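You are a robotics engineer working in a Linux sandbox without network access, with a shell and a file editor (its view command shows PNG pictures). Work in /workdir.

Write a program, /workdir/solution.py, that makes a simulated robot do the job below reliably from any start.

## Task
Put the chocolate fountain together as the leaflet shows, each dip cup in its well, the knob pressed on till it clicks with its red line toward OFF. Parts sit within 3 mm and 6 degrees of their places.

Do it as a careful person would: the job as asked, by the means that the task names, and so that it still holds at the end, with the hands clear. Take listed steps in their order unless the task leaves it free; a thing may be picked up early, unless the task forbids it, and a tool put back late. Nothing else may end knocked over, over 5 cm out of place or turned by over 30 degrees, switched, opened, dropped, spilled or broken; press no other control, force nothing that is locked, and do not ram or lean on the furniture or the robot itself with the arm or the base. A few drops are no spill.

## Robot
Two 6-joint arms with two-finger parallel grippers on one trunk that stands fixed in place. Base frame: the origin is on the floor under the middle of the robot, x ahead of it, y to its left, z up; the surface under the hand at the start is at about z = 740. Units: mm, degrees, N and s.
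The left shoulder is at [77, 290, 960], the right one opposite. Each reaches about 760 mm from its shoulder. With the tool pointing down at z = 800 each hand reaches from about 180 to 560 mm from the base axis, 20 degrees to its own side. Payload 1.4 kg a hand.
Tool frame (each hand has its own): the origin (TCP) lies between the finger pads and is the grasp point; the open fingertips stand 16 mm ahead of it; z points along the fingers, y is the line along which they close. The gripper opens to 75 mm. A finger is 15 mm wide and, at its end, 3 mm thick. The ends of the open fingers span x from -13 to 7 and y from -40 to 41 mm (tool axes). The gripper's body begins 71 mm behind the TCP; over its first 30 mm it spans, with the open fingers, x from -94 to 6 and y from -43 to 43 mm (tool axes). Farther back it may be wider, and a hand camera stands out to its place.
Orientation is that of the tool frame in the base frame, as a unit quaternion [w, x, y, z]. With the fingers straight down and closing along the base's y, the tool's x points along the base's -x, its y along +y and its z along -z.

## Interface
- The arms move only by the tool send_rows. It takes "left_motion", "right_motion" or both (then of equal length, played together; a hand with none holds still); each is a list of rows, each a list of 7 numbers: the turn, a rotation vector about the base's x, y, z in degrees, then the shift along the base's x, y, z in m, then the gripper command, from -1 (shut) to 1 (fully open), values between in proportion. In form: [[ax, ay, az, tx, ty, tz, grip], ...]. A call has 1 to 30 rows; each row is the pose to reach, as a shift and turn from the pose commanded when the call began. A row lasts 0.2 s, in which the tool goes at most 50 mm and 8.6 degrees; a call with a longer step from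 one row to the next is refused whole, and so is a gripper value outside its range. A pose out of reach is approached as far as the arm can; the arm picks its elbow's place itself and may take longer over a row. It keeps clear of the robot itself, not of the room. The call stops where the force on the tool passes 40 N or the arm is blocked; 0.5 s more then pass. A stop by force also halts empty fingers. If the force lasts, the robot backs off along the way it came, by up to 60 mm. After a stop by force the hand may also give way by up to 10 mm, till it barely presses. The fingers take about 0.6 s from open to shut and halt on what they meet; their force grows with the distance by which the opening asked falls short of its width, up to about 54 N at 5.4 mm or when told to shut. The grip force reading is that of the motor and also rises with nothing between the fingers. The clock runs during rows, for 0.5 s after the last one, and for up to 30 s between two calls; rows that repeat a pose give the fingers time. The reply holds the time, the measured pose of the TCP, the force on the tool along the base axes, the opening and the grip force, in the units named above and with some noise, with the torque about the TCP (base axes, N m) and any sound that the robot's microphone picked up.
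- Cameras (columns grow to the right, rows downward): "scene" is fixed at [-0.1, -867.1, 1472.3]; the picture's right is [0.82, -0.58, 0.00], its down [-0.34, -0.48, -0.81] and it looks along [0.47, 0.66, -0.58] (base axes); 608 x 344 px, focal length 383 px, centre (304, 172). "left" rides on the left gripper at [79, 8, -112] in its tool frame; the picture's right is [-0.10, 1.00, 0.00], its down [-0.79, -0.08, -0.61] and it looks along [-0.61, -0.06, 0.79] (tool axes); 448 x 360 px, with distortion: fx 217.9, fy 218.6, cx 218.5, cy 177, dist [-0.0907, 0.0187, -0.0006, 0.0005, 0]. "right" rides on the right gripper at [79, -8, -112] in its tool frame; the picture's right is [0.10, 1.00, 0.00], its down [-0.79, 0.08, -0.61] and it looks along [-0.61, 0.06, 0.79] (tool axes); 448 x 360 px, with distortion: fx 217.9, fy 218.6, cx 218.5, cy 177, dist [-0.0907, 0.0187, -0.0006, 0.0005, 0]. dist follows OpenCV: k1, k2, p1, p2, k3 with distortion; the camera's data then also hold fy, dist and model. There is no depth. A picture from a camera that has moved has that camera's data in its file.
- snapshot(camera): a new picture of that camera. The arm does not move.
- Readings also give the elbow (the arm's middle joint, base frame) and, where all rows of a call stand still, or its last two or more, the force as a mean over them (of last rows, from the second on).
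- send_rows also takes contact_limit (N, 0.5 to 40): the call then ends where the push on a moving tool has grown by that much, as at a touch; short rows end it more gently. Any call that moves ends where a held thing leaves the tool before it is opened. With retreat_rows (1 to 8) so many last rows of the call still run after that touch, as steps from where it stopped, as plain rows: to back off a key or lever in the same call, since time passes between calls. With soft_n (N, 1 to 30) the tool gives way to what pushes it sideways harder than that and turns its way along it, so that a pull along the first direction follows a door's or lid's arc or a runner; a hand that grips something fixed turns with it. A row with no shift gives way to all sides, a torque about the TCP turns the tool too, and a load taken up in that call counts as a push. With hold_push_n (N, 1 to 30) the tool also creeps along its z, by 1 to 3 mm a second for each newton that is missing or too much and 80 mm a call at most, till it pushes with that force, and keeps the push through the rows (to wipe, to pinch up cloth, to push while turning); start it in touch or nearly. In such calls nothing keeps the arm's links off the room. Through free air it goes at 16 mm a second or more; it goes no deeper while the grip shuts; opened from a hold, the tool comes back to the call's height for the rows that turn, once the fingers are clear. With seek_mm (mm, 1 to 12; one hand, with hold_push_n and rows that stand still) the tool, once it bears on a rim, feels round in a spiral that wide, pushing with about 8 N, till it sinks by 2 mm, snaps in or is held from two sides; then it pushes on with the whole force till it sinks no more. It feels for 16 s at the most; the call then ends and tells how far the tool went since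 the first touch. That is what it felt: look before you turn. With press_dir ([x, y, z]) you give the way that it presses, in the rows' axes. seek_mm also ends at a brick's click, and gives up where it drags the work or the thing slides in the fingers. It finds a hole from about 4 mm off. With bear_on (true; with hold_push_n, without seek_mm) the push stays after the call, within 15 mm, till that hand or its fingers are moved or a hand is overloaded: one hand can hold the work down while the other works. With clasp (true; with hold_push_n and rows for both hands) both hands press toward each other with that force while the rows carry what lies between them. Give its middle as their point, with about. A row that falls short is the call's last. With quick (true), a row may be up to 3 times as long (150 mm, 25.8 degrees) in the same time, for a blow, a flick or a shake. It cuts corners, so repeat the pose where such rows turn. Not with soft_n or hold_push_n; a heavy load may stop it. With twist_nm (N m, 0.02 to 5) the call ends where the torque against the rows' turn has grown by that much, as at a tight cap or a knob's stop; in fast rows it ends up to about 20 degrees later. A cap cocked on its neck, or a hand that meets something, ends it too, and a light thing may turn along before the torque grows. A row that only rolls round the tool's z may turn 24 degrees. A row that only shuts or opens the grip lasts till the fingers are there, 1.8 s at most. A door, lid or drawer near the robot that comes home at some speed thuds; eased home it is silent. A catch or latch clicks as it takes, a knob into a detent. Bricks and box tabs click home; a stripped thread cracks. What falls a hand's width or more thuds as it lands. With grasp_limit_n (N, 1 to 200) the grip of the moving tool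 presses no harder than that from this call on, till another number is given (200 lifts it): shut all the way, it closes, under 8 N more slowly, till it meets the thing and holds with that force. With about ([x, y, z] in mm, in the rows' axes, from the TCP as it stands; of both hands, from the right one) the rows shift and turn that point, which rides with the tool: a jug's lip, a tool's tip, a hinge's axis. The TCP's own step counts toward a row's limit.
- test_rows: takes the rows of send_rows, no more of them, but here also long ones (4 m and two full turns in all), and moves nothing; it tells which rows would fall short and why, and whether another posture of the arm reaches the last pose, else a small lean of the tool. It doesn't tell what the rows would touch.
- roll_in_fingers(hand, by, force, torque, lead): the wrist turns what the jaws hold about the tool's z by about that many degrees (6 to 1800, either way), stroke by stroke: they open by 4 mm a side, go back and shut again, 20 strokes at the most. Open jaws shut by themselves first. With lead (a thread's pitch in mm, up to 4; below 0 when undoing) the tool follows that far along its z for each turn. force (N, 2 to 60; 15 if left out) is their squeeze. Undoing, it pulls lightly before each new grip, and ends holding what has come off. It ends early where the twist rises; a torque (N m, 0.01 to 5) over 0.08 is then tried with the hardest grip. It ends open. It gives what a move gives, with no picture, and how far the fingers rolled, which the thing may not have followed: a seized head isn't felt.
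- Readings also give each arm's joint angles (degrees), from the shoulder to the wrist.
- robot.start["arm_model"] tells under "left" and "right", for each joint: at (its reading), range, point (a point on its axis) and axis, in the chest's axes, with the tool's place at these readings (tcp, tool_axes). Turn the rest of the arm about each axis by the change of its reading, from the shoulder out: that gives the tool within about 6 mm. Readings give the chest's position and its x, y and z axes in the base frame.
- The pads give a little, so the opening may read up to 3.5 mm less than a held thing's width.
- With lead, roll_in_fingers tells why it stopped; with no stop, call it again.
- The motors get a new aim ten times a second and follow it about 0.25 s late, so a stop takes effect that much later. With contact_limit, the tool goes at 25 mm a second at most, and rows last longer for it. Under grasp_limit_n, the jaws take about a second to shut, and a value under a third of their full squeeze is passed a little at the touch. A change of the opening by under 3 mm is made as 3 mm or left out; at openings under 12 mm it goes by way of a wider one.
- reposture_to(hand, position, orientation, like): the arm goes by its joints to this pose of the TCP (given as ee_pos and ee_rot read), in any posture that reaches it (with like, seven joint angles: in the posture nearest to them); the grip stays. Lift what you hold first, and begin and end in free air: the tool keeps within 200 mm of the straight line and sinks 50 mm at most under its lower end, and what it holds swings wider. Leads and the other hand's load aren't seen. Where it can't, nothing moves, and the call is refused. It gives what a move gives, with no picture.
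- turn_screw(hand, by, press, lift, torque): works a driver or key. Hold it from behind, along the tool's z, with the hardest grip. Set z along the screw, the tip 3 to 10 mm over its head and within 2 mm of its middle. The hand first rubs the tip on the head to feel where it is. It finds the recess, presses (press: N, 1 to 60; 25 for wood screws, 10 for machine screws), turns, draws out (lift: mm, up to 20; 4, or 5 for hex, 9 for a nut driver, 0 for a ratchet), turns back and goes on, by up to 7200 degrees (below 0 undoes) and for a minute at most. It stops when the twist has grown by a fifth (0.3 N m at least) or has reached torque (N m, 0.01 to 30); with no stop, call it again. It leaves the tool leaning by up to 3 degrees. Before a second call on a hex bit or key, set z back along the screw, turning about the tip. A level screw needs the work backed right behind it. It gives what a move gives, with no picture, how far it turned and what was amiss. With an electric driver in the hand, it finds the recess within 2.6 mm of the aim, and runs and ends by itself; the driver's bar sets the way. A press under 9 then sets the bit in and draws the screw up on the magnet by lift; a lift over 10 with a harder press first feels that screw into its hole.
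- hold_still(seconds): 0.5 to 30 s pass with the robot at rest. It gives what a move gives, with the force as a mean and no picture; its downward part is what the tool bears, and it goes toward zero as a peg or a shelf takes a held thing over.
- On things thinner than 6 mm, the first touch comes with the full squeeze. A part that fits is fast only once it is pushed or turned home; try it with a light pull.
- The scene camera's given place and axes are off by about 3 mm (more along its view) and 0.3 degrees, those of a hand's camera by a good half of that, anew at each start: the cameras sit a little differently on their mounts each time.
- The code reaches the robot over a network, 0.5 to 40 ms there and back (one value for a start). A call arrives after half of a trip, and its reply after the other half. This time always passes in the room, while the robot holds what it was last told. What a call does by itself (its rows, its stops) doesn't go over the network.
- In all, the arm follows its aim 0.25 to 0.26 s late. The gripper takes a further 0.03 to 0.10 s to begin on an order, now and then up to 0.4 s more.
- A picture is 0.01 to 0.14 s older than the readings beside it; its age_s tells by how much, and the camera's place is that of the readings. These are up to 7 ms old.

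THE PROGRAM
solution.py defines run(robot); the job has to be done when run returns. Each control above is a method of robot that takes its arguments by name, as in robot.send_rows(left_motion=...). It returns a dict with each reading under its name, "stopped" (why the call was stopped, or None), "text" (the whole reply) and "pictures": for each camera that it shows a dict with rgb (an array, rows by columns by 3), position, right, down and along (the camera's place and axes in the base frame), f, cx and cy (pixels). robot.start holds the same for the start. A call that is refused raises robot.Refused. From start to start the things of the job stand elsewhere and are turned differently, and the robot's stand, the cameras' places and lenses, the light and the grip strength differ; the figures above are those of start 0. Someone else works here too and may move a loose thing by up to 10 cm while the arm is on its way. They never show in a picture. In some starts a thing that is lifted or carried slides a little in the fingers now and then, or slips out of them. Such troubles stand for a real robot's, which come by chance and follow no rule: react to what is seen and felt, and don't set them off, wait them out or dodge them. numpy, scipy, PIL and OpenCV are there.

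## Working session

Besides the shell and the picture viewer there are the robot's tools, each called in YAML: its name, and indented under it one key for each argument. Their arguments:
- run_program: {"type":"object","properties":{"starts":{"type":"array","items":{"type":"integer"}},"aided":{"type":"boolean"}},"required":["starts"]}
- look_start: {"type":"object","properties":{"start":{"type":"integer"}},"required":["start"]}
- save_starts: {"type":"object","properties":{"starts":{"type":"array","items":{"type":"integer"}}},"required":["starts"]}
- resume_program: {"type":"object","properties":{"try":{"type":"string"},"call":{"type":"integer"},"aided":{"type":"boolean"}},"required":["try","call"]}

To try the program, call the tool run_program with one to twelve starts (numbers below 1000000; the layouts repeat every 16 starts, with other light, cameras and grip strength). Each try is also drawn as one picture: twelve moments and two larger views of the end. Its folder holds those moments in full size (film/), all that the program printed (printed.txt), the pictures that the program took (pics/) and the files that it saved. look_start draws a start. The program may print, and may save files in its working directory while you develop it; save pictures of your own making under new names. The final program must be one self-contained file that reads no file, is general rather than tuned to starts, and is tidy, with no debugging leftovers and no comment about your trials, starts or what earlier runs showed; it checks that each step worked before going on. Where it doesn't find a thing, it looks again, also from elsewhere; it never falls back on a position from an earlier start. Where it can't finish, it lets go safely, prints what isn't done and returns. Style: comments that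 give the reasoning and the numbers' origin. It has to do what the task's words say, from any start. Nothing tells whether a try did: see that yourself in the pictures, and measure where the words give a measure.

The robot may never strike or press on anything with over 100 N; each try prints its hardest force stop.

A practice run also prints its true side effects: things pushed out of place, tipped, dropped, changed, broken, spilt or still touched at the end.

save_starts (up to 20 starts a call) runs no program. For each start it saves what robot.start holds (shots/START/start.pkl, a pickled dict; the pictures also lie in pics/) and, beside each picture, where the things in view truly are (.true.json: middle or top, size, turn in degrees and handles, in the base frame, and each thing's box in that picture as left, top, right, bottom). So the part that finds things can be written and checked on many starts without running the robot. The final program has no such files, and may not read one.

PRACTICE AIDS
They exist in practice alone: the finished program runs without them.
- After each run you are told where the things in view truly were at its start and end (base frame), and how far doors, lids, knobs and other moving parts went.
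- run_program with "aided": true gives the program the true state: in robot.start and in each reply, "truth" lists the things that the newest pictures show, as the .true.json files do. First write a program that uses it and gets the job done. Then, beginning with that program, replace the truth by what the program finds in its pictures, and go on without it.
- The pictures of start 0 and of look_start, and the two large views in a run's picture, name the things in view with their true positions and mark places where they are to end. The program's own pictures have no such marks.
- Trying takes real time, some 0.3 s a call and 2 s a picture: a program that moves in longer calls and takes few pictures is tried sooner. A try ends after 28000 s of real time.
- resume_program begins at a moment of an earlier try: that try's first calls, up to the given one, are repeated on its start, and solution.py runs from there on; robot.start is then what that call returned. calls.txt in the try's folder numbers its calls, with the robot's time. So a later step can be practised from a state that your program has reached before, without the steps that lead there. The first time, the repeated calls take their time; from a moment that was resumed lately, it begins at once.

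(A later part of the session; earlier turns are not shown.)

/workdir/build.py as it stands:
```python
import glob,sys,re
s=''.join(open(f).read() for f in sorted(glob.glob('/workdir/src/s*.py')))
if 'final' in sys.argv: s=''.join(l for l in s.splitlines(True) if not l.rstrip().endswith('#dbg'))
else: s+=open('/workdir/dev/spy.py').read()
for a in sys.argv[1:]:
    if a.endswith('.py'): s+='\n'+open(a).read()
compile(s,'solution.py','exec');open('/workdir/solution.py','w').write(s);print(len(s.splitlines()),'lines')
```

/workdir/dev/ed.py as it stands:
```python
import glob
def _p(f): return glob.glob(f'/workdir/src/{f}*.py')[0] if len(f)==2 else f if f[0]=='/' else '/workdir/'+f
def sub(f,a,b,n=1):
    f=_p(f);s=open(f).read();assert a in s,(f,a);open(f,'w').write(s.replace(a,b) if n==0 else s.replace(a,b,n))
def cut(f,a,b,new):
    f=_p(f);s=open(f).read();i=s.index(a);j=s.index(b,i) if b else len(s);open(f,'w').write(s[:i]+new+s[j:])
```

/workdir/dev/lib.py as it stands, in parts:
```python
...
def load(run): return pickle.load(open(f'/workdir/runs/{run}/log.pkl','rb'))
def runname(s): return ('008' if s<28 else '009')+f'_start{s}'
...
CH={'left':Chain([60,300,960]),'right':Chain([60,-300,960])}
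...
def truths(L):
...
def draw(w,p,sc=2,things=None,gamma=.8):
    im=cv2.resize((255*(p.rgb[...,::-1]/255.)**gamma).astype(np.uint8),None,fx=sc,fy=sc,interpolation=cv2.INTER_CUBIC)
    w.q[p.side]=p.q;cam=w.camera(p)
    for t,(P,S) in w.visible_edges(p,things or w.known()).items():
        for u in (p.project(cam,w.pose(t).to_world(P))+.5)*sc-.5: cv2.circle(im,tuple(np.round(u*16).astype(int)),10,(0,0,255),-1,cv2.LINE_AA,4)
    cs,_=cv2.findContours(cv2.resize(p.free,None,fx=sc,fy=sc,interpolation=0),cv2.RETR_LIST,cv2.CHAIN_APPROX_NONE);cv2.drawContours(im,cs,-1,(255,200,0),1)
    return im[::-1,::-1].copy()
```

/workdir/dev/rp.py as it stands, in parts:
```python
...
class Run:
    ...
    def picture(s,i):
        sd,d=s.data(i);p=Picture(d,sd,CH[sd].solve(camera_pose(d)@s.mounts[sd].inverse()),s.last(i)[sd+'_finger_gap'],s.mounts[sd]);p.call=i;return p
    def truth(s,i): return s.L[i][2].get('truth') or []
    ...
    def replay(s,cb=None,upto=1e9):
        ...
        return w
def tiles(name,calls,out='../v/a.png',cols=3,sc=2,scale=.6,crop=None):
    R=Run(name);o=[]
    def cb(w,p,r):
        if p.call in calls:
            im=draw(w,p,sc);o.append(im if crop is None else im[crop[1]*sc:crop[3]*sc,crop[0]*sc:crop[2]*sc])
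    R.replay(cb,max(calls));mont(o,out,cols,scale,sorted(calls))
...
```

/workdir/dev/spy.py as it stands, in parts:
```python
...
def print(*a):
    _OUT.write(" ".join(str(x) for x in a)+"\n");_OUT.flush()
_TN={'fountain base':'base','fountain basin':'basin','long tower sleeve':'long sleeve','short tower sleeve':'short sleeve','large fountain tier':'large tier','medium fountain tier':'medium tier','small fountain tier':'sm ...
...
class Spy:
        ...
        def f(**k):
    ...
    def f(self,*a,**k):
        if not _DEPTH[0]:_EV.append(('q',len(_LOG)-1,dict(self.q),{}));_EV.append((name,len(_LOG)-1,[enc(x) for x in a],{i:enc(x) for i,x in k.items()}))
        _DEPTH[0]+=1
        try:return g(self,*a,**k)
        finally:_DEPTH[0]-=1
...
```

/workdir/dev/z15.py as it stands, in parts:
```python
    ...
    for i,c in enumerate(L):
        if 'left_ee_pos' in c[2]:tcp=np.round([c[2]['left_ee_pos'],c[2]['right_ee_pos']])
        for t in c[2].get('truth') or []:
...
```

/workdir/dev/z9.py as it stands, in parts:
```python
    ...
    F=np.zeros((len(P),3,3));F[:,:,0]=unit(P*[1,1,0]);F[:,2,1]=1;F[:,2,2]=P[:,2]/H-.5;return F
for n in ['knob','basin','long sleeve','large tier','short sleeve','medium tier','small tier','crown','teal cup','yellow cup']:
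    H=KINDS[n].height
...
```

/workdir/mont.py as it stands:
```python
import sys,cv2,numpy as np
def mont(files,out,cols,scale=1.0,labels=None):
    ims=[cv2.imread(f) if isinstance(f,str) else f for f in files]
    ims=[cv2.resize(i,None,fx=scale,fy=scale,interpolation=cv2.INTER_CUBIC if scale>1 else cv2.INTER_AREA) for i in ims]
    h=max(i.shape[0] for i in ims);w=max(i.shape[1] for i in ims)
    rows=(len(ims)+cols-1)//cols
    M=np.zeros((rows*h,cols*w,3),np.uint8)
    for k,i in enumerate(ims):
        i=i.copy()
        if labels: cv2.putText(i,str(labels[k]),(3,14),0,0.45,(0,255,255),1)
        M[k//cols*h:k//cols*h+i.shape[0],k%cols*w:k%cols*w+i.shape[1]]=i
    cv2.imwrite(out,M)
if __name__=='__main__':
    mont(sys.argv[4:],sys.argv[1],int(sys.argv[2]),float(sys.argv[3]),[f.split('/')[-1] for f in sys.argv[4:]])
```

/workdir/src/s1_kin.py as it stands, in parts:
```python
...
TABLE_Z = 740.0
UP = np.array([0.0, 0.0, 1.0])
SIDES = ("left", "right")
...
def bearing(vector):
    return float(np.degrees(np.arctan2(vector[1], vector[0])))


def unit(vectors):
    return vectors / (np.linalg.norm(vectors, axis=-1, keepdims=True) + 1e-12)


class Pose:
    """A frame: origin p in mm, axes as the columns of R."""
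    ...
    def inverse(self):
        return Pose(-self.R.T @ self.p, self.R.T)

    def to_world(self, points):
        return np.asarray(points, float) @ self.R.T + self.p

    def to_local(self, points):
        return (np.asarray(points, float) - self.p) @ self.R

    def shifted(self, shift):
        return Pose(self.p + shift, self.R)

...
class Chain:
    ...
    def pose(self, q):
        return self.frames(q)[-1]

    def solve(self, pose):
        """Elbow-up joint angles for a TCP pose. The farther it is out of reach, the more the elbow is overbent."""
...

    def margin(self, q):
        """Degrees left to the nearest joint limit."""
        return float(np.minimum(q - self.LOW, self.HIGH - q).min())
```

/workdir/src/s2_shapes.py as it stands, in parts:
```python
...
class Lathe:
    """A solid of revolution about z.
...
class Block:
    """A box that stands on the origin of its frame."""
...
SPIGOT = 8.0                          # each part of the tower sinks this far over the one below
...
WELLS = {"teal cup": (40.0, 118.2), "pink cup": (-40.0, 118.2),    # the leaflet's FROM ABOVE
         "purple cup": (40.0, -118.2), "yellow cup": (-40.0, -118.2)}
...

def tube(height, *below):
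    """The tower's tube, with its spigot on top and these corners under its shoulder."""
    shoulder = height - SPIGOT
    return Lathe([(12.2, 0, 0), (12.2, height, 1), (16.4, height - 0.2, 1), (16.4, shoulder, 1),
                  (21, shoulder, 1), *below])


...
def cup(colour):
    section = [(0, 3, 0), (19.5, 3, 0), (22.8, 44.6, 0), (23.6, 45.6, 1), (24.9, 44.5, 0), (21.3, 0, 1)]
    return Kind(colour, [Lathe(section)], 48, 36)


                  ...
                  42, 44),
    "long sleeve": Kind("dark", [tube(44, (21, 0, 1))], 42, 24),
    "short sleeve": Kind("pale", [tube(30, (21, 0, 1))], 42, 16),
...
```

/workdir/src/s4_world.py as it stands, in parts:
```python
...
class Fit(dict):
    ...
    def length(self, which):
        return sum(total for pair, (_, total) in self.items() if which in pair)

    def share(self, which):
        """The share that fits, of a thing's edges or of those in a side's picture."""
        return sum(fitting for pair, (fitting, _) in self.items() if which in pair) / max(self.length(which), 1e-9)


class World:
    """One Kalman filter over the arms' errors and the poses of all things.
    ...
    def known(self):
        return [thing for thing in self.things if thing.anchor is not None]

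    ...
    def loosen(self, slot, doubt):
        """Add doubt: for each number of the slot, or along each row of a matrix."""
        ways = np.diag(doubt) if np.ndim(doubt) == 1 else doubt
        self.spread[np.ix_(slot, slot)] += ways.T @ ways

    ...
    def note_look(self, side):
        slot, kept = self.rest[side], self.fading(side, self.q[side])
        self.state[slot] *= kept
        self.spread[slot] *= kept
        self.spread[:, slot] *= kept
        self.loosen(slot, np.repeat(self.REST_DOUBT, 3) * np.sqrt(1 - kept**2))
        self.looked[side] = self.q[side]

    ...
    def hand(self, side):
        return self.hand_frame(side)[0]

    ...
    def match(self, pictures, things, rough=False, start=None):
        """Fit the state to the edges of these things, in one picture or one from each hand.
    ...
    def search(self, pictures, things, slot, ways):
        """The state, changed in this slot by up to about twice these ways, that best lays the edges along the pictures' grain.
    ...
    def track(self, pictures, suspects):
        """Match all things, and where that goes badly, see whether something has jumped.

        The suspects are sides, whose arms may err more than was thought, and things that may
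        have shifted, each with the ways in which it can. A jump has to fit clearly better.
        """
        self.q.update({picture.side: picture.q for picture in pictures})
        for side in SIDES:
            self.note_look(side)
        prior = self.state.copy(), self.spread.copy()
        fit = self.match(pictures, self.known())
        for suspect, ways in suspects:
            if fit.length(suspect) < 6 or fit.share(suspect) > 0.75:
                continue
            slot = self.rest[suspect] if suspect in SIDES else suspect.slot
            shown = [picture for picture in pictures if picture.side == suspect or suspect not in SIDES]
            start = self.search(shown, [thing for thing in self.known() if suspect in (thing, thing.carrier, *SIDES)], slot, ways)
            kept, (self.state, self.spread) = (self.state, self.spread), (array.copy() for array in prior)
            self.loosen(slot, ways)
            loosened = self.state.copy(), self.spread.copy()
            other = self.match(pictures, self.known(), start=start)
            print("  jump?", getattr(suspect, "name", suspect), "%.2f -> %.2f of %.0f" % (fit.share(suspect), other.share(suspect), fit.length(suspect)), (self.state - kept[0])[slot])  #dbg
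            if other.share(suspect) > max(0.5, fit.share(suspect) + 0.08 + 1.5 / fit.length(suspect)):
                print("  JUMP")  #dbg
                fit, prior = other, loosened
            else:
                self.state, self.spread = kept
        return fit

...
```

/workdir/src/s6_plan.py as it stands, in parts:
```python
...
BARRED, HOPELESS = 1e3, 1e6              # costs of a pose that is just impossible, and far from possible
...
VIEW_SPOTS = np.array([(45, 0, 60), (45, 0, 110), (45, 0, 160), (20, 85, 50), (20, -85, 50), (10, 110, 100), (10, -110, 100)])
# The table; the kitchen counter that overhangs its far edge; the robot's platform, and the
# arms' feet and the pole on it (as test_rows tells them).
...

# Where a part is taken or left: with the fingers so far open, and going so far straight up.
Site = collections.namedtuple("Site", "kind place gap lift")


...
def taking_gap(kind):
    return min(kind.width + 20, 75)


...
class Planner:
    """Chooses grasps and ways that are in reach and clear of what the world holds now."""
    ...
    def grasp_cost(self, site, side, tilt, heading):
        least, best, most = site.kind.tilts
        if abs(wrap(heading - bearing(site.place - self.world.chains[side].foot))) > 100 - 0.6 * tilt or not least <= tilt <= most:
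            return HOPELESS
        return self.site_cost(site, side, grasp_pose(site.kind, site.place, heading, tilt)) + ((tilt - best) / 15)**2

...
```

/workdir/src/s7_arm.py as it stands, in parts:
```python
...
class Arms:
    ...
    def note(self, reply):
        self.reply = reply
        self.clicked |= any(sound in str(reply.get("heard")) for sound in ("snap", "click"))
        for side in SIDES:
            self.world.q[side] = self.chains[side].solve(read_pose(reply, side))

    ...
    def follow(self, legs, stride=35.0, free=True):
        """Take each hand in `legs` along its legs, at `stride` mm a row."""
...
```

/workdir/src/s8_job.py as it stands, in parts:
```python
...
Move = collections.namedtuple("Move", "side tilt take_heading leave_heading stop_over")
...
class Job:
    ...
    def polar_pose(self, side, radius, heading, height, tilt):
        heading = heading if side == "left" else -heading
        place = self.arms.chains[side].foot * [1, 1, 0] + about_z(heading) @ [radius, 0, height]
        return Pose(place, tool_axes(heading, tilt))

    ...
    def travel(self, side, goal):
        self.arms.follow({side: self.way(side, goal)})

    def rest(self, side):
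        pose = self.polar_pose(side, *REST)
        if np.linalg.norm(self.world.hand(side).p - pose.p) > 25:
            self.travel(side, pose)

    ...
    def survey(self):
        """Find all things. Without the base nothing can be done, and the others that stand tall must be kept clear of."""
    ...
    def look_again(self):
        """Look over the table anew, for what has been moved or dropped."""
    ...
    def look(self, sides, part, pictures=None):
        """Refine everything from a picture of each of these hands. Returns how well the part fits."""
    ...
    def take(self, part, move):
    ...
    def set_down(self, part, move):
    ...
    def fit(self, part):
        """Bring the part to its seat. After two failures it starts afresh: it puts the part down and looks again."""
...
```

```bash
cd /workdir/dev; export OMP_NUM_THREADS=1 OPENBLAS_NUM_THREADS=1; cp -r ../src ../src_bak_0800; cat > p1.py <<'E'
from ed import *
# B shapes
sub('s2','section = [(0, 3, 0), (19.5, 3, 0), (22.8, 44.6, 0), (23.6, 45.6, 1), (24.9, 44.5, 0), (21.3, 0, 1)]',
 'section = [(0, 3, 0), (19, 3, 0), (22.3, 46, 0), (23.2, 47, 1), (24.25, 46, 0), (20.8, 1.2, 1)]')
sub('s2','''def tube(height, *below):
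    """The tower's tube, with its spigot on top and these corners under its shoulder."""
    shoulder = height - SPIGOT
    return Lathe([(12.2, 0, 0), (12.2, height, 1), (16.4, height - 0.2, 1), (16.4, shoulder, 1),
                  (21, shoulder, 1), *below])''','''def tube(height, *below, radius=21.0):
    """The tower's tube, with its spigot on top and these corners under its shoulder."""
    shoulder = height - SPIGOT
    return Lathe([(12.2, 0, 0), (12.2, height, 1), (16.4, height - 0.2, 1), (16.4, shoulder, 1),
                  (radius, shoulder, 1), *below])''')
sub('s2','[tube(44, (21, 0, 1))]','[tube(44, (20.7, 0, 1), radius=20.7)]')
# C
sub('s4','0.08 + 1.5 / fit.length(suspect)','0.08 + 5 / fit.length(suspect)')
# D
cut('s6','# The table; the kitchen counter','\n\n# Where a part is taken','''# The table; the room that a kitchen counter and its corbels may take up over the table's far part
# (from the scene camera); the robot's platform, and the arms' feet and the pole on it (from test_rows).
FURNITURE = [(block, block.pose) for block in (Block((1000, 2000, 40), Pose([650, 0, TABLE_Z - 40])),
                                               Block((600, 2000, 55), Pose([920, 0, 1080])),
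                                               Block((400, 2000, 70), Pose([930, 0, 1010])),
                                               Block((320, 980, 280), Pose([0, 0, 600])),
                                               Block((240, 720, 170), Pose([0, 0, 880])))]
''')
# H
sub('s1','''    def margin(self, q):''','''    def vagueness(self, q):
        """How many times more than usual the readings err here. Near its full reach they say little about the elbow."""
        return 1.0 + max(0.0, 55.0 - q[2]) / 8.0

    def margin(self, q):''')
sub('s4','''        self.loosen(slot, np.repeat(self.REST_DOUBT, 3) * np.sqrt(1 - kept**2))
''','''        self.loosen(slot, np.repeat(self.REST_DOUBT, 3) * np.sqrt(1 - kept**2) * self.chains[side].vagueness(self.q[side]))
''')
E
python3 p1.py; cat > z16.py <<'E'
from rp import *
R=Run('029_start37')
def cb(w,p,r):
    if p.call in(201,205):
        t=w['large tier'];print(p.call,p.q.round(),r.share(t),w.state[w.rest['left']],w.hand('left').p,w.pose(t).p,[x['centre'] for x in R.truth(p.call) if 'large' in x['name']]);o.append(draw(w,p,3)[300:900,300:1100])
o=[];R.replay(cb,205);mont(o,'../v/a.png',2,1,[201,205])
for i in range(199,212):
    c=R.L[i]
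    if 'left_ee_pos' in c[2]:print(i,c[0],c[2]['clock'],c[2]['left_ee_pos'],c[2]['left_joint angles'],c[2]['left_force'],c[2]['left_finger_gap'])
E
python3 z16.py
```

```text
201 [-0. 58. 67.  2. -1.  0.] 0.6831199263042774 [-0.11 -0.63 -0.17  0.08  0.02 -0.06] [684.38 291.67 837.25] [740.99 293.31 740.  ] [[752.0, 290.0, 756.0]]
205 [-0. 84. 31. 14. -1.  1.] 0.7835997234184584 [ 2.75  0.75 -3.92  0.27 -0.36 -0.4 ] [727.86 294.03 767.65] [741.16 293.29 740.  ] [[752.0, 290.0, 756.0]]
200 send_rows 298.4 [703.0, 293.4, 821.0] [0.3, 58.8, 0.0, 66.9, 2.0, 88.9, -0.4] [-2.1, 0.6, 1.6] 61.6
202 send_rows 302.9 [752.6, 294.9, 760.2] [0.1, 83.8, 0.0, 30.4, 13.8, 88.8, -0.3] [6.6, 0.2, 0.7] 61.6
203 send_rows 304.1 [750.1, 295.0, 751.0] [0.1, 84.5, 0.0, 30.7, 13.4, 88.5, -0.6] [-14.2, 0.0, 1.9] 61.6
204 send_rows 305.2 [750.9, 294.5, 752.0] [0.1, 85.0, 0.0, 29.3, 14.4, 88.6, -0.6] [3.5, -0.8, -1.5] 61.6
206 send_rows 307.0 [750.5, 293.6, 749.5] [0.2, 86.4, 0.0, 26.7, 16.2, 88.7, -0.6] [9.9, 0.0, -1.0] 61.6
207 send_rows 308.4 [752.5, 293.8, 758.2] [0.2, 83.2, 0.0, 32.3, 12.1, 88.8, -0.6] [-15.0, 0.2, 1.4] 61.6
208 send_rows 310.1 [753.8, 294.0, 754.3] [0.3, 86.5, 0.0, 25.9, 16.0, 88.8, -0.6] [9.7, 0.1, -1.6] 61.6
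209 send_rows 311.4 [749.8, 294.5, 748.1] [0.2, 86.6, 0.0, 26.6, 16.3, 88.9, -0.7] [-13.9, -0.9, 3.3] 0.0
210 send_rows 312.7 [751.2, 294.4, 750.1] [0.3, 86.4, 0.0, 26.6, 16.0, 89.1, -0.8] [-13.1, 0.6, 3.2] 62.1
211 send_rows 317.4 [699.3, 294.4, 807.4] [0.4, 60.2, 0.0, 66.2, 3.2, 89.2, -0.9] [-3.5, -0.2, -1.0] 62.1
```

View /workdir/v/a.png

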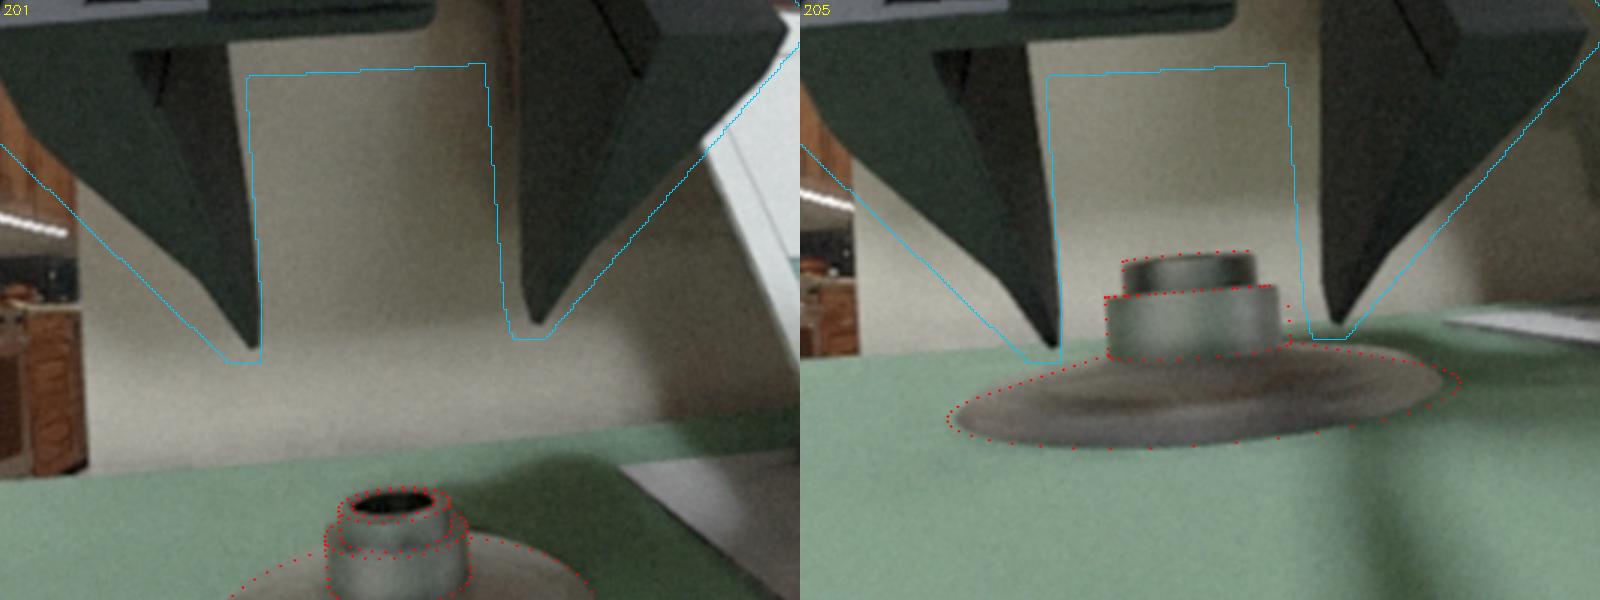

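```bash
cd /workdir/dev; export OMP_NUM_THREADS=1 OPENBLAS_NUM_THREADS=1; cat > z17.py <<'E'
from rp import *
R=Run('029_start37')
w=R.replay(None,204);p=R.picture(205);t=w['large tier'];w.q['left']=p.q;w.note_look('left')
S,P=w.state.copy(),w.spread.copy();o=[]
print('before',w.hand('left').p,w.pose(t).p)
for k in(1,2,3,4,6):
    w.state,w.spread=S.copy(),P.copy();ways=np.diag([3,3,3,1,1,1.])*[k,k,k,1,1,1]
    st=w.search([p],[t],w.rest['left'],ways);w.loosen(w.rest['left'],ways);f=w.match([p],w.known(),start=st)
    print(k,f.share(t),st[w.rest['left']],w.state[w.rest['left']],w.hand('left').to_local(w.pose(t).to_world([0,0,21])));o.append(draw(w,p,3)[450:800,400:1000])
mont(o,'../v/a.png',3,.8,[1,2,3,4,6])
E
python3 z17.py
```

```text
before [733.07 292.96 767.66] [740.99 293.31 740.  ]
1 0.8002915550363445 [ 5.62  0.16 -7.81  0.2   1.24  0.63] [ 5.32  0.33 -7.88 -0.3   1.11  0.4 ] [-4.93  0.01 18.55]
2 0.8048553240417804 [ 5.84  0.14 -8.13  0.33  1.33  0.88] [ 5.72  0.28 -8.62 -0.28  1.3   0.37] [-5.25  0.07 18.96]
3 0.8115159057457249 [ 6.16  0.2  -8.5  -0.29  1.21  0.25] [ 5.81  0.29 -8.78 -0.24  1.33  0.4 ] [-5.3   0.08 19.02]
4 0.7753923024876339 [ 6.15  0.82 -7.73  1.36  1.03  1.33] [ 5.64  0.42 -8.42 -0.29  1.19  0.43] [-5.05 -0.06 18.62]
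6 0.800900940415858 [ 6.78  0.13 -8.59  0.55  0.91  1.01] [ 5.8   0.31 -8.77 -0.25  1.25  0.41] [-5.22  0.06 18.93]
```

View /workdir/v/a.png

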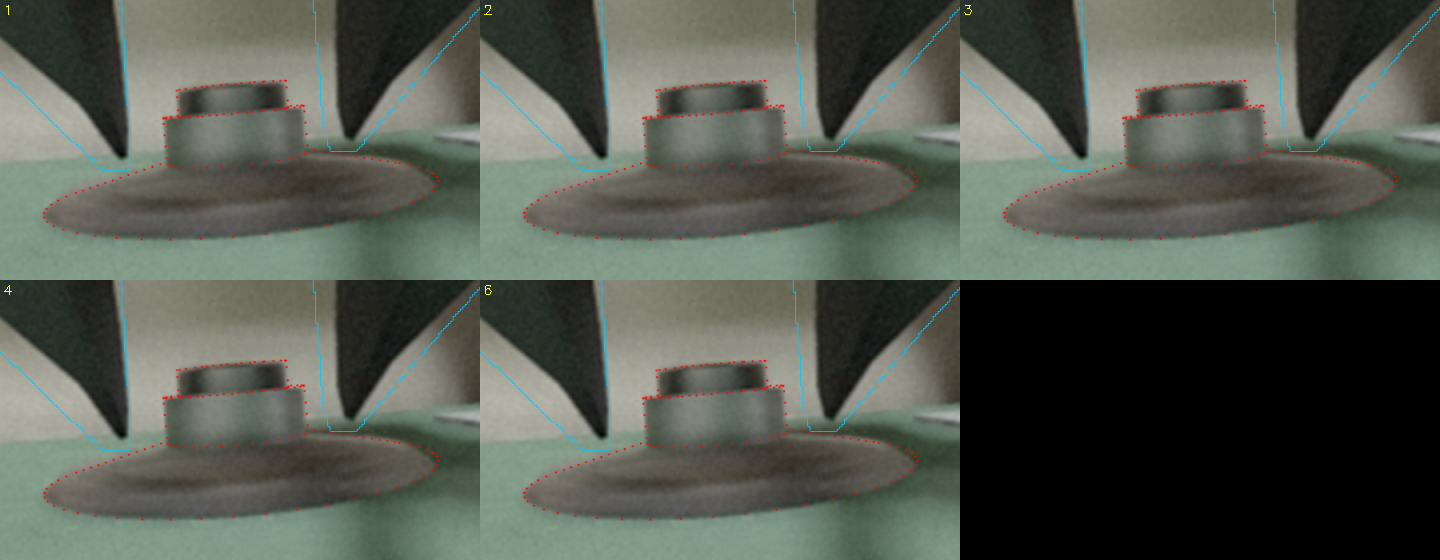

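```bash
cd /workdir/dev; export OMP_NUM_THREADS=1 OPENBLAS_NUM_THREADS=1; cat > z18.py <<'E'
from rp import *
import os
tr=World.track
def track(w,pics,sus):
    p=pics[0]
    if len(pics)==1 and p.q[2]<62:
        S,P,Lk,Q=w.state.copy(),w.spread.copy(),dict(w.looked),dict(w.q)
        w.q[p.side]=p.q;w.note_look(p.side);H=w.hand(p.side);ways=np.diag([6,6,6,1,1,1.]);sl=w.rest[p.side]
        th=[t for t in w.known() if t.carrier!=p.side]
        before={t:H.to_local(w.pose(t).p) for t in th}
        try:
            st=w.search([p],th,sl,ways);w.loosen(sl,ways);f=w.match([p],th,start=st)
            t=max(th,key=f.length);H2=w.hand(p.side);d=H.R@(before[t]-H2.to_local(w.pose(t).p))
            r=unit((H.p-CH[p.side].foot)*[1,1,0])
            OUT.append('%s #%d %s q2 %.0f (was %.0f) out %.1f up %.1f fit %.2f/%.0f %s'%(name,p.call,p.side[0],p.q[2],Lk[p.side][2],d@r,d[2],f.share(p.side),f.length(p.side),t.name))
        except Exception as e:pass
        w.state,w.spread,w.looked,w.q=S,P,Lk,Q
    return tr(w,pics,sus)
World.track=track
for name in sys.argv[1:]:
    OUT=[];R=Run(name)
    n=[i for i in R.F if R.picture(i).q[2]<62 and i>19]
    if n:R.replay(None,max(n))
    print('\n'.join(OUT))
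E
(python3 z18.py 029_start34 029_start35 029_start37 029_start38 029_start39 > /tmp/a.txt 2>&1 &  python3 z18.py 029_start40 029_start41 029_start42 > /tmp/b.txt 2>&1; wait); cat /tmp/a.txt /tmp/b.txt | awk '$5<52' | sort -k5 -n | cut -c1-110 | head -60
```

```text
                                  ~~^^^^
                                  ~~^^^^
                         ~~~~~~~~~^^^
                         ~~~~~~~~~^^^
    sd,d=s.data(i);p=Picture(d,sd,CH[sd].solve(camera_pose(d)@s.mounts[sd].inverse()),s.last(i)[sd+'_finger_ga
    sd,d=s.data(i);p=Picture(d,sd,CH[sd].solve(camera_pose(d)@s.mounts[sd].inverse()),s.last(i)[sd+'_finger_ga
KeyError: 'scene'
KeyError: 'scene'
029_start34 #23 l q2 7 (was 52) out 3.1 up -0.7 fit 0.68/91 knob
029_start34 #27 l q2 8 (was 7) out -0.1 up -0.3 fit 0.65/144 purple cup
029_start37 #205 l q2 31 (was 67) out -11.2 up -0.3 fit 0.80/112 large tier
```

```bash
cd /workdir/dev; export OMP_NUM_THREADS=1 OPENBLAS_NUM_THREADS=1; sed -i "s/n=\[i for i in R.F if R.picture(i).q\[2\]<62 and i>19\]/n=[i for i in R.F if R.L[i][1]['camera']!='scene' and R.picture(i).q[2]<62 and i>19]/" z18.py
(python3 z18.py 029_start34 029_start35 029_start37 029_start38 029_start39 030_start38 > /tmp/a.txt 2>&1 &  python3 z18.py 029_start40 029_start41 029_start42 030_start42 030_start35 > /tmp/b.txt 2>&1; wait); cat /tmp/a.txt /tmp/b.txt | awk '$5<56' | sort -k5 -n | cut -c1-110 | head -50; grep -n "plan\|settle\|#2[0-9] " ../runs/029_start34/out.txt | head -8 | cut -c1-200
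```

```text
029_start34 #23 l q2 7 (was 52) out 3.1 up -0.7 fit 0.68/91 knob
029_start34 #27 l q2 8 (was 7) out -0.1 up -0.3 fit 0.65/144 purple cup
030_start38 #30 l q2 27 (was 72) out -2.6 up 6.7 fit 0.28/183 base
029_start38 #30 l q2 30 (was 68) out -1.3 up 0.7 fit 0.81/159 base
029_start37 #205 l q2 31 (was 67) out -11.2 up -0.3 fit 0.80/112 large tier
029_start39 #71 r q2 39 (was 59) out -0.3 up -0.4 fit 0.71/197 base
029_start38 #457 r q2 44 (was 46) out -0.1 up -0.5 fit 0.75/213 base
029_start41 #386 l q2 44 (was 144) out -0.9 up 0.1 fit 0.82/178 small tier
029_start41 #390 l q2 45 (was 47) out -0.4 up 0.0 fit 0.82/195 small tier
029_start38 #250 r q2 47 (was 129) out -0.1 up 1.2 fit 0.79/235 base
029_start41 #388 l q2 47 (was 44) out 0.2 up 0.2 fit 0.80/193 small tier
029_start38 #732 r q2 50 (was 71) out 2.9 up 11.4 fit 0.34/35 knob
029_start40 #406 r q2 51 (was 151) out 0.4 up -1.8 fit 0.85/123 medium tier
029_start34 #21 l q2 52 (was 54) out -1.2 up -0.4 fit 0.74/310 base
029_start40 #119 r q2 54 (was 56) out 12.0 up -3.3 fit 0.69/72 large tier
029_start38 #170 l q2 55 (was 60) out 2.4 up -0.8 fit 0.79/144 base
029_start40 #408 r q2 55 (was 51) out 0.4 up 0.3 fit 0.80/98 medium tier
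029_start40 #410 r q2 55 (was 55) out -0.1 up -0.5 fit 0.81/105 medium tier
54:  plan 188.7 left [ 45.2 314.9 654.9] [335.  30. 740.]
58:  #21 l0.71 base 0.69 rest [ 0.  -0.  -0.1] | knob 0.69/37 nudge [-1.5 -0.   0.   0.   0. ] seat [217.8 -25.  -26.5] lean 0.0 | err [ 1.8  0.  -0.3] tilt 0 yaw 136 
61:  settle 1 [ 0.3 -0.5  1.8] [0.2 0.1 0.3]
64:  #23 l0.73 base 0.79 rest [-1.5  0.3  2.2] | knob 0.62/38 nudge [-1.5 -0.1  0.   0.   0. ] seat [217.9 -25.1 -26.5] lean 0.0 | err [ 1.9 -0.1 -0.3] tilt 0 yaw 136 
65:  settle 1 [ 0.2 -0.4  1.6] [0.2 0.3 0.2]
70:  #27 l0.72 base 0.51 rest [-1.2  0.6  2.1] | knob 0.85/27 nudge [-0.6  0.4  1.6 -0.  -0. ] seat [214.1 -27.   -5.1] lean 0.8 | err [1.2 0.  0.1] tilt 1 yaw 136 
80:  plan 43.6 right [ 29.1 126.1 372.6] None
85:  settle 1 [ 0.1 -0.7  2.3] [-0.3 -0.1 -0.1]
```

```bash
cd /workdir/dev; export OMP_NUM_THREADS=1 OPENBLAS_NUM_THREADS=1; cat t14.py; cat > z19.py <<'E'
from lib import *
for s in range(16):
    T=truths(load(runname(s+16)))
    print(s,[(n,int(min(np.linalg.norm((P.p-c.foot)[:2]) for c in CH.values()))) for n,P in T if n not in('leaflet','base') and min(np.linalg.norm((P.p-c.foot)[:2]) for c in CH.values())>600])
E
python3 z19.py
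```

```text
from t6 import *
# plan + all routes on true layouts, with a perfect robot
import io,contextlib
def sim(s):
    j=make(s);w=j.world;a=j.arms;out=[];t0=time.time();f=io.StringIO()
    def follow(legs,stride=0,free=True):
        for sd,p in legs.items():
            if p:w.q[sd]=p[-1][-1]
    a.follow=follow;a.gap=lambda sd:a.opening[sd]
    for sd in SIDES:w.q[sd]=w.joints_for(sd,j.polar_pose(sd,*REST));a.opening[sd]=NARROW
    for part in j.parts:
        for k in range(3):
          over=None
          with contextlib.redirect_stdout(f):
            try:
                stage='plan';m=j.plan(part);side=m.side;over=m.stop_over;c=f.getvalue().splitlines()[-1].split()[1]
                stage='rest';j.rest(opposite(side))
                g=grasp_pose(part.kind,w.pose(part).p,m.take_heading,m.tilt);a.opening[side]=taking_gap(part.kind)
                stage='to';j.travel(side,hover_pose(g));a.line(side,g);a.opening[side]=part.kind.width
                w.put(part,w.hand(side).inverse()@w.pose(part),np.zeros(6),side)
                a.line(side,w.hand(side).shifted((70 if part.name=='auger' else 25)*UP))
                stage='carry';note=''
                if over is None:
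                    j.travel(side,j.over_seat(part,m,j.depth(part)+15));sight=w.hand(side).R[:,2]-w.hand(side).R[:,0]
                    for _ in range({'knob':1,'auger':2}.get(part.name,0)):
                        sight=j.watch(part,m,sight)
                        if sight is None:note+='!nowatch';break
                    stage='down';a.line(side,j.over_seat(part,m,0));w.put(part,Pose(j.seat(part)),np.zeros(6),j.base)
                else:
                    j.travel(side,j.hand_for(part,side,over+15*UP,m.leave_heading));a.line(side,j.hand_for(part,side,over,m.leave_heading));w.put(part,w.pose(part),np.zeros(6))
                a.opening[side]=leaving_gap(part.kind);a.line(side,hover_pose(w.hand(side)))
                if float(c)>60 or over is not None or note:out.append('%s %s%d %s%s%s'%(part.name[:4],side[0],m.tilt,c,'' if over is None else '>',note))
            except Unable as e:
                out.append('%s FAIL %s %s'%(part.name,stage,e));over=None;w.put(part,Pose(j.seat(part)),np.zeros(6),j.base)
          if over is None:break
    return '%d %.0fs '%(s,time.time()-t0)+', '.join(out)
if __name__=='__main__':
    from multiprocessing import Pool
    for r in Pool(2).imap(sim,[int(a) for a in sys.argv[1:]] or range(16,32)):print(r,flush=True)
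0 [('teal cup', 606)]
1 [('large tier', 663), ('purple cup', 636)]
2 [('short sleeve', 624), ('purple cup', 642), ('knob', 662)]
3 [('short sleeve', 641)]
4 [('auger', 616), ('teal cup', 641), ('holder', 616)]
5 [('large tier', 692)]
6 [('large tier', 620)]
7 [('long sleeve', 654), ('large tier', 612)]
8 [('large tier', 606), ('teal cup', 613)]
9 [('small tier', 660), ('auger', 620), ('holder', 620)]
10 [('pink cup', 672)]
11 []
12 [('teal cup', 695)]
13 [('long sleeve', 672)]
14 []
15 [('short sleeve', 682)]
```

```bash
cd /workdir; export OMP_NUM_THREADS=1 OPENBLAS_NUM_THREADS=1; cat > dev/e15.py <<'E'
def _run(robot):
    job=Job(robot);job.survey();w,arms=job.world,job.arms
    used=[]
    for side in SIDES:
        ch=arms.chains[side];best=None
        for part in job.parts:
            if part.anchor is None or part in used or part.name in('auger','knob','basin','short sleeve') or part.name in WELLS:continue
            pl=Planner(w,[part]);site=Site(part.kind,w.pose(part).p,taking_gap(part.kind),25)
            h=bearing(site.place-ch.foot);c=pl.grasp_cost(site,side,50,h)
            if best is None or c<best[0]:best=c,part,h
        c,part,h=best;print('side',side,part.name,c)
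        if c>BARRED:continue
        used.append(part);mv=Move(side,50,h,h,None)
        try:
            for _ in range(2):
                try:job.take(part,mv);break
                except Unable as e:print('UNABLE',e);job.look_again();mv=Move(side,50,bearing(w.pose(part).p-ch.foot),0,None)
            home=w.pose(part).p*[1,1,0]+TABLE_Z*UP
            P=job.polar_pose(side,520,35,830,55);job.travel(side,P);job.look([side],part)
            loc=w.hand(side).inverse()@w.pose(part);r=unit((P.p-ch.foot)*[1,1,0]);P0=ch.pose(w.q[side])
            for q2 in(80,60,50,44,38,33,28,23,18,12,23,33,44,60):
                ds=np.arange(0,250,.2);Q=np.array([ch.solve(P0.shifted(d*r)) for d in ds[::1]]) if q2==80 else Q
                q=Q[np.abs(Q[:,2]-q2).argmin()];arms.follow({side:[[q]]},15.)
                s=''
                for k in range(2):
                    if k:arms.note(robot.hold_still(seconds=3))
                    T=[t for t in robot.snapshot(camera=side)['truth'] if _TN.get(t['name'])==part.name]
                    rd=(ch.pose(w.q[side])@loc).to_world(UP*part.kind.height/2);es=w.pose(part).to_world(UP*part.kind.height/2)
                    if T:t=np.array(T[0]['centre']);s+=' | true out %.0f z %.0f tilt %s -read %.0f %.0f -est %.0f %.0f'%((t-ch.foot)@r,t[2],T[0]['tilt'],(t-rd)@r,(t-rd)[2],(t-es)@r,(t-es)[2])
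                print('RES q2 %.0f'%w.q[side][2],s)
            job.set_down(part,mv._replace(stop_over=home,leave_heading=mv.take_heading));job.rest(side)
        except Unable as e:print('UNABLE',e)
E
python3 build.py dev/e15.py
```

```text
2011 lines
```

run_program:
  starts: [37,28,31]
  aided: true

```text
start 37: the program ran to its end; ended at 262 s after 169 calls; force stops 0; side effects: none; picture: runs/032_start37/film.png
truly, at the start (base frame, mm): fountain base middle [506.0, -70.0, 777.0], turned -90.0 degrees; fountain basin middle [375.0, 205.0, 769.0], turned 100.0 degrees; long tower sleeve middle [566.0, 150.0, 762.0], turned -68.0 degrees; large fountain tier middle [752.0, 290.0, 756.0], turned 6.0 degrees; short tower sleeve middle [392.0, 362.0, 755.0], turned -152.0 degrees; medium fountain tier middle [330.0, -339.0, 756.0], turned -10.0 degrees; short tower sleeve middle [357.0, -174.0, 755.0], turned 140.0 degrees; small fountain tier middle [366.0, -528.0, 756.0], turned 140.0 degrees; fountain auger middle [604.0, -447.0, 864.0], turned -104.0 degrees; fountain crown middle [326.0, 68.0, 753.0], turned -21.0 degrees; pink dip cup middle [493.0, -421.0, 763.0], turned -21.0 degrees; teal dip cup middle [466.0, -535.0, 763.0], turned -168.0 degrees; yellow dip cup middle [438.0, -337.0, 763.0], turned -137.0 degrees; purple dip cup middle [552.0, -298.0, 763.0], turned 39.0 degrees; control knob middle [339.0, -52.0, 749.0], turned -25.0 degrees; auger holder middle [604.0, -447.0, 770.0], turned -104.0 degrees
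truly, at the end (base frame, mm): fountain base middle [506.0, -70.0, 777.0], turned -90.0 degrees; fountain basin middle [374.0, 205.0, 769.0], turned 100.0 degrees; long tower sleeve middle [562.0, 149.0, 762.0], turned -67.0 degrees; large fountain tier middle [752.0, 290.0, 756.0], turned 6.0 degrees; medium fountain tier middle [330.0, -339.0, 756.0], turned -10.0 degrees; short tower sleeve middle [357.0, -174.0, 755.0], turned 140.0 degrees; small fountain tier middle [366.0, -528.0, 756.0], turned 140.0 degrees; fountain auger middle [604.0, -447.0, 864.0], turned -104.0 degrees; fountain crown middle [323.0, 67.0, 753.0], turned -21.0 degrees; pink dip cup middle [493.0, -421.0, 763.0], turned -21.0 degrees; teal dip cup middle [466.0, -535.0, 763.0], turned -168.0 degrees; yellow dip cup middle [438.0, -337.0, 763.0], turned -137.0 degrees; purple dip cup middle [552.0, -298.0, 763.0], turned 39.0 degrees; control knob middle [339.0, -52.0, 749.0], turned -25.0 degrees; auger holder middle [604.0, -447.0, 770.0], turned -104.0 degrees

start 28: the program ran to its end; ended at 248 s after 166 calls; force stops 0; side effects: none; picture: runs/032_start28/film.png
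truly, at the start (base frame, mm): fountain base middle [489.0, -104.0, 777.0], turned -92.0 degrees; fountain basin middle [376.0, 250.0, 769.0], turned 164.0 degrees; long tower sleeve middle [517.0, 122.0, 762.0], turned -78.0 degrees; large fountain tier middle [656.0, 259.0, 756.0], turned 63.0 degrees; short tower sleeve middle [623.0, 121.0, 755.0], turned -180.0 degrees; medium fountain tier middle [524.0, -336.0, 756.0], turned -93.0 degrees; short tower sleeve middle [336.0, -261.0, 755.0], turned 24.0 degrees; small fountain tier middle [344.0, -470.0, 756.0], turned 14.0 degrees; fountain auger middle [582.0, -470.0, 864.0], turned -92.0 degrees; fountain crown middle [341.0, -113.0, 753.0], turned 21.0 degrees; pink dip cup middle [382.0, -596.0, 763.0], turned -85.0 degrees; teal dip cup middle [745.0, -422.0, 763.0], turned 24.0 degrees; yellow dip cup middle [475.0, -584.0, 763.0], turned -1.0 degrees; purple dip cup middle [419.0, -343.0, 763.0], turned -24.0 degrees; control knob middle [620.0, -99.0, 749.0], turned -105.0 degrees; auger holder middle [582.0, -470.0, 770.0], turned -92.0 degrees
truly, at the end (base frame, mm): fountain base middle [489.0, -104.0, 777.0], turned -92.0 degrees; fountain basin middle [376.0, 250.0, 769.0], turned 164.0 degrees; long tower sleeve middle [517.0, 122.0, 762.0], turned -78.0 degrees; large fountain tier middle [647.0, 264.0, 756.0], turned 63.0 degrees; short tower sleeve middle [623.0, 121.0, 755.0], turned -180.0 degrees; medium fountain tier middle [516.0, -337.0, 756.0], turned -93.0 degrees; short tower sleeve middle [336.0, -261.0, 755.0], turned 24.0 degrees; small fountain tier middle [344.0, -470.0, 756.0], turned 14.0 degrees; fountain auger middle [582.0, -470.0, 864.0], turned -92.0 degrees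; fountain crown middle [341.0, -113.0, 753.0], turned 21.0 degrees; pink dip cup middle [382.0, -596.0, 763.0], turned -85.0 degrees; teal dip cup middle [745.0, -422.0, 763.0], turned 24.0 degrees; yellow dip cup middle [475.0, -584.0, 763.0], turned -1.0 degrees; purple dip cup middle [419.0, -343.0, 763.0], turned -24.0 degrees; auger holder middle [582.0, -470.0, 770.0], turned -92.0 degrees

start 31: the program ran to its end; ended at 248 s after 165 calls; force stops 0; side effects: none; picture: runs/032_start31/film.png
truly, at the start (base frame, mm): fountain base middle [494.0, -165.0, 777.0], turned -91.0 degrees; fountain basin middle [366.0, 153.0, 769.0], turned 121.0 degrees; long tower sleeve middle [519.0, 122.0, 762.0], turned 70.0 degrees; large fountain tier middle [619.0, 221.0, 756.0], turned -89.0 degrees; short tower sleeve middle [681.0, 18.0, 755.0], turned 47.0 degrees; medium fountain tier middle [326.0, -457.0, 756.0], turned -25.0 degrees; short tower sleeve middle [332.0, -142.0, 755.0], turned 144.0 degrees; small fountain tier middle [480.0, -399.0, 756.0], turned 108.0 degrees; fountain auger middle [592.0, -485.0, 864.0], turned -98.0 degrees; fountain crown middle [325.0, -6.0, 753.0], turned -81.0 degrees; pink dip cup middle [479.0, -647.0, 763.0], turned 53.0 degrees; teal dip cup middle [438.0, -537.0, 763.0], turned -97.0 degrees; yellow dip cup middle [329.0, -660.0, 763.0], turned 29.0 degrees; purple dip cup middle [361.0, -279.0, 763.0], turned 85.0 degrees; control knob middle [323.0, -219.0, 749.0], turned -144.0 degrees
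truly, at the end (base frame, mm): fountain base middle [494.0, -165.0, 777.0], turned -91.0 degrees; fountain basin middle [366.0, 153.0, 769.0], turned 121.0 degrees; long tower sleeve middle [519.0, 122.0, 762.0], turned 70.0 degrees; large fountain tier middle [614.0, 225.0, 756.0], turned -88.0 degrees; short tower sleeve middle [681.0, 18.0, 755.0], turned 47.0 degrees; medium fountain tier middle [326.0, -457.0, 756.0], turned -25.0 degrees; short tower sleeve middle [332.0, -142.0, 755.0], turned 144.0 degrees; small fountain tier middle [477.0, -400.0, 756.0], turned 105.0 degrees; fountain auger middle [592.0, -485.0, 864.0], turned -98.0 degrees; fountain crown middle [325.0, -6.0, 753.0], turned -81.0 degrees; pink dip cup middle [479.0, -647.0, 763.0], turned 53.0 degrees; teal dip cup middle [438.0, -537.0, 763.0], turned -97.0 degrees; yellow dip cup middle [329.0, -660.0, 763.0], turned 29.0 degrees; purple dip cup middle [361.0, -279.0, 763.0], turned 85.0 degrees; control knob middle [323.0, -219.0, 749.0], turned -144.0 degrees; auger holder middle [592.0, -485.0, 770.0], turned -98.0 degrees
```

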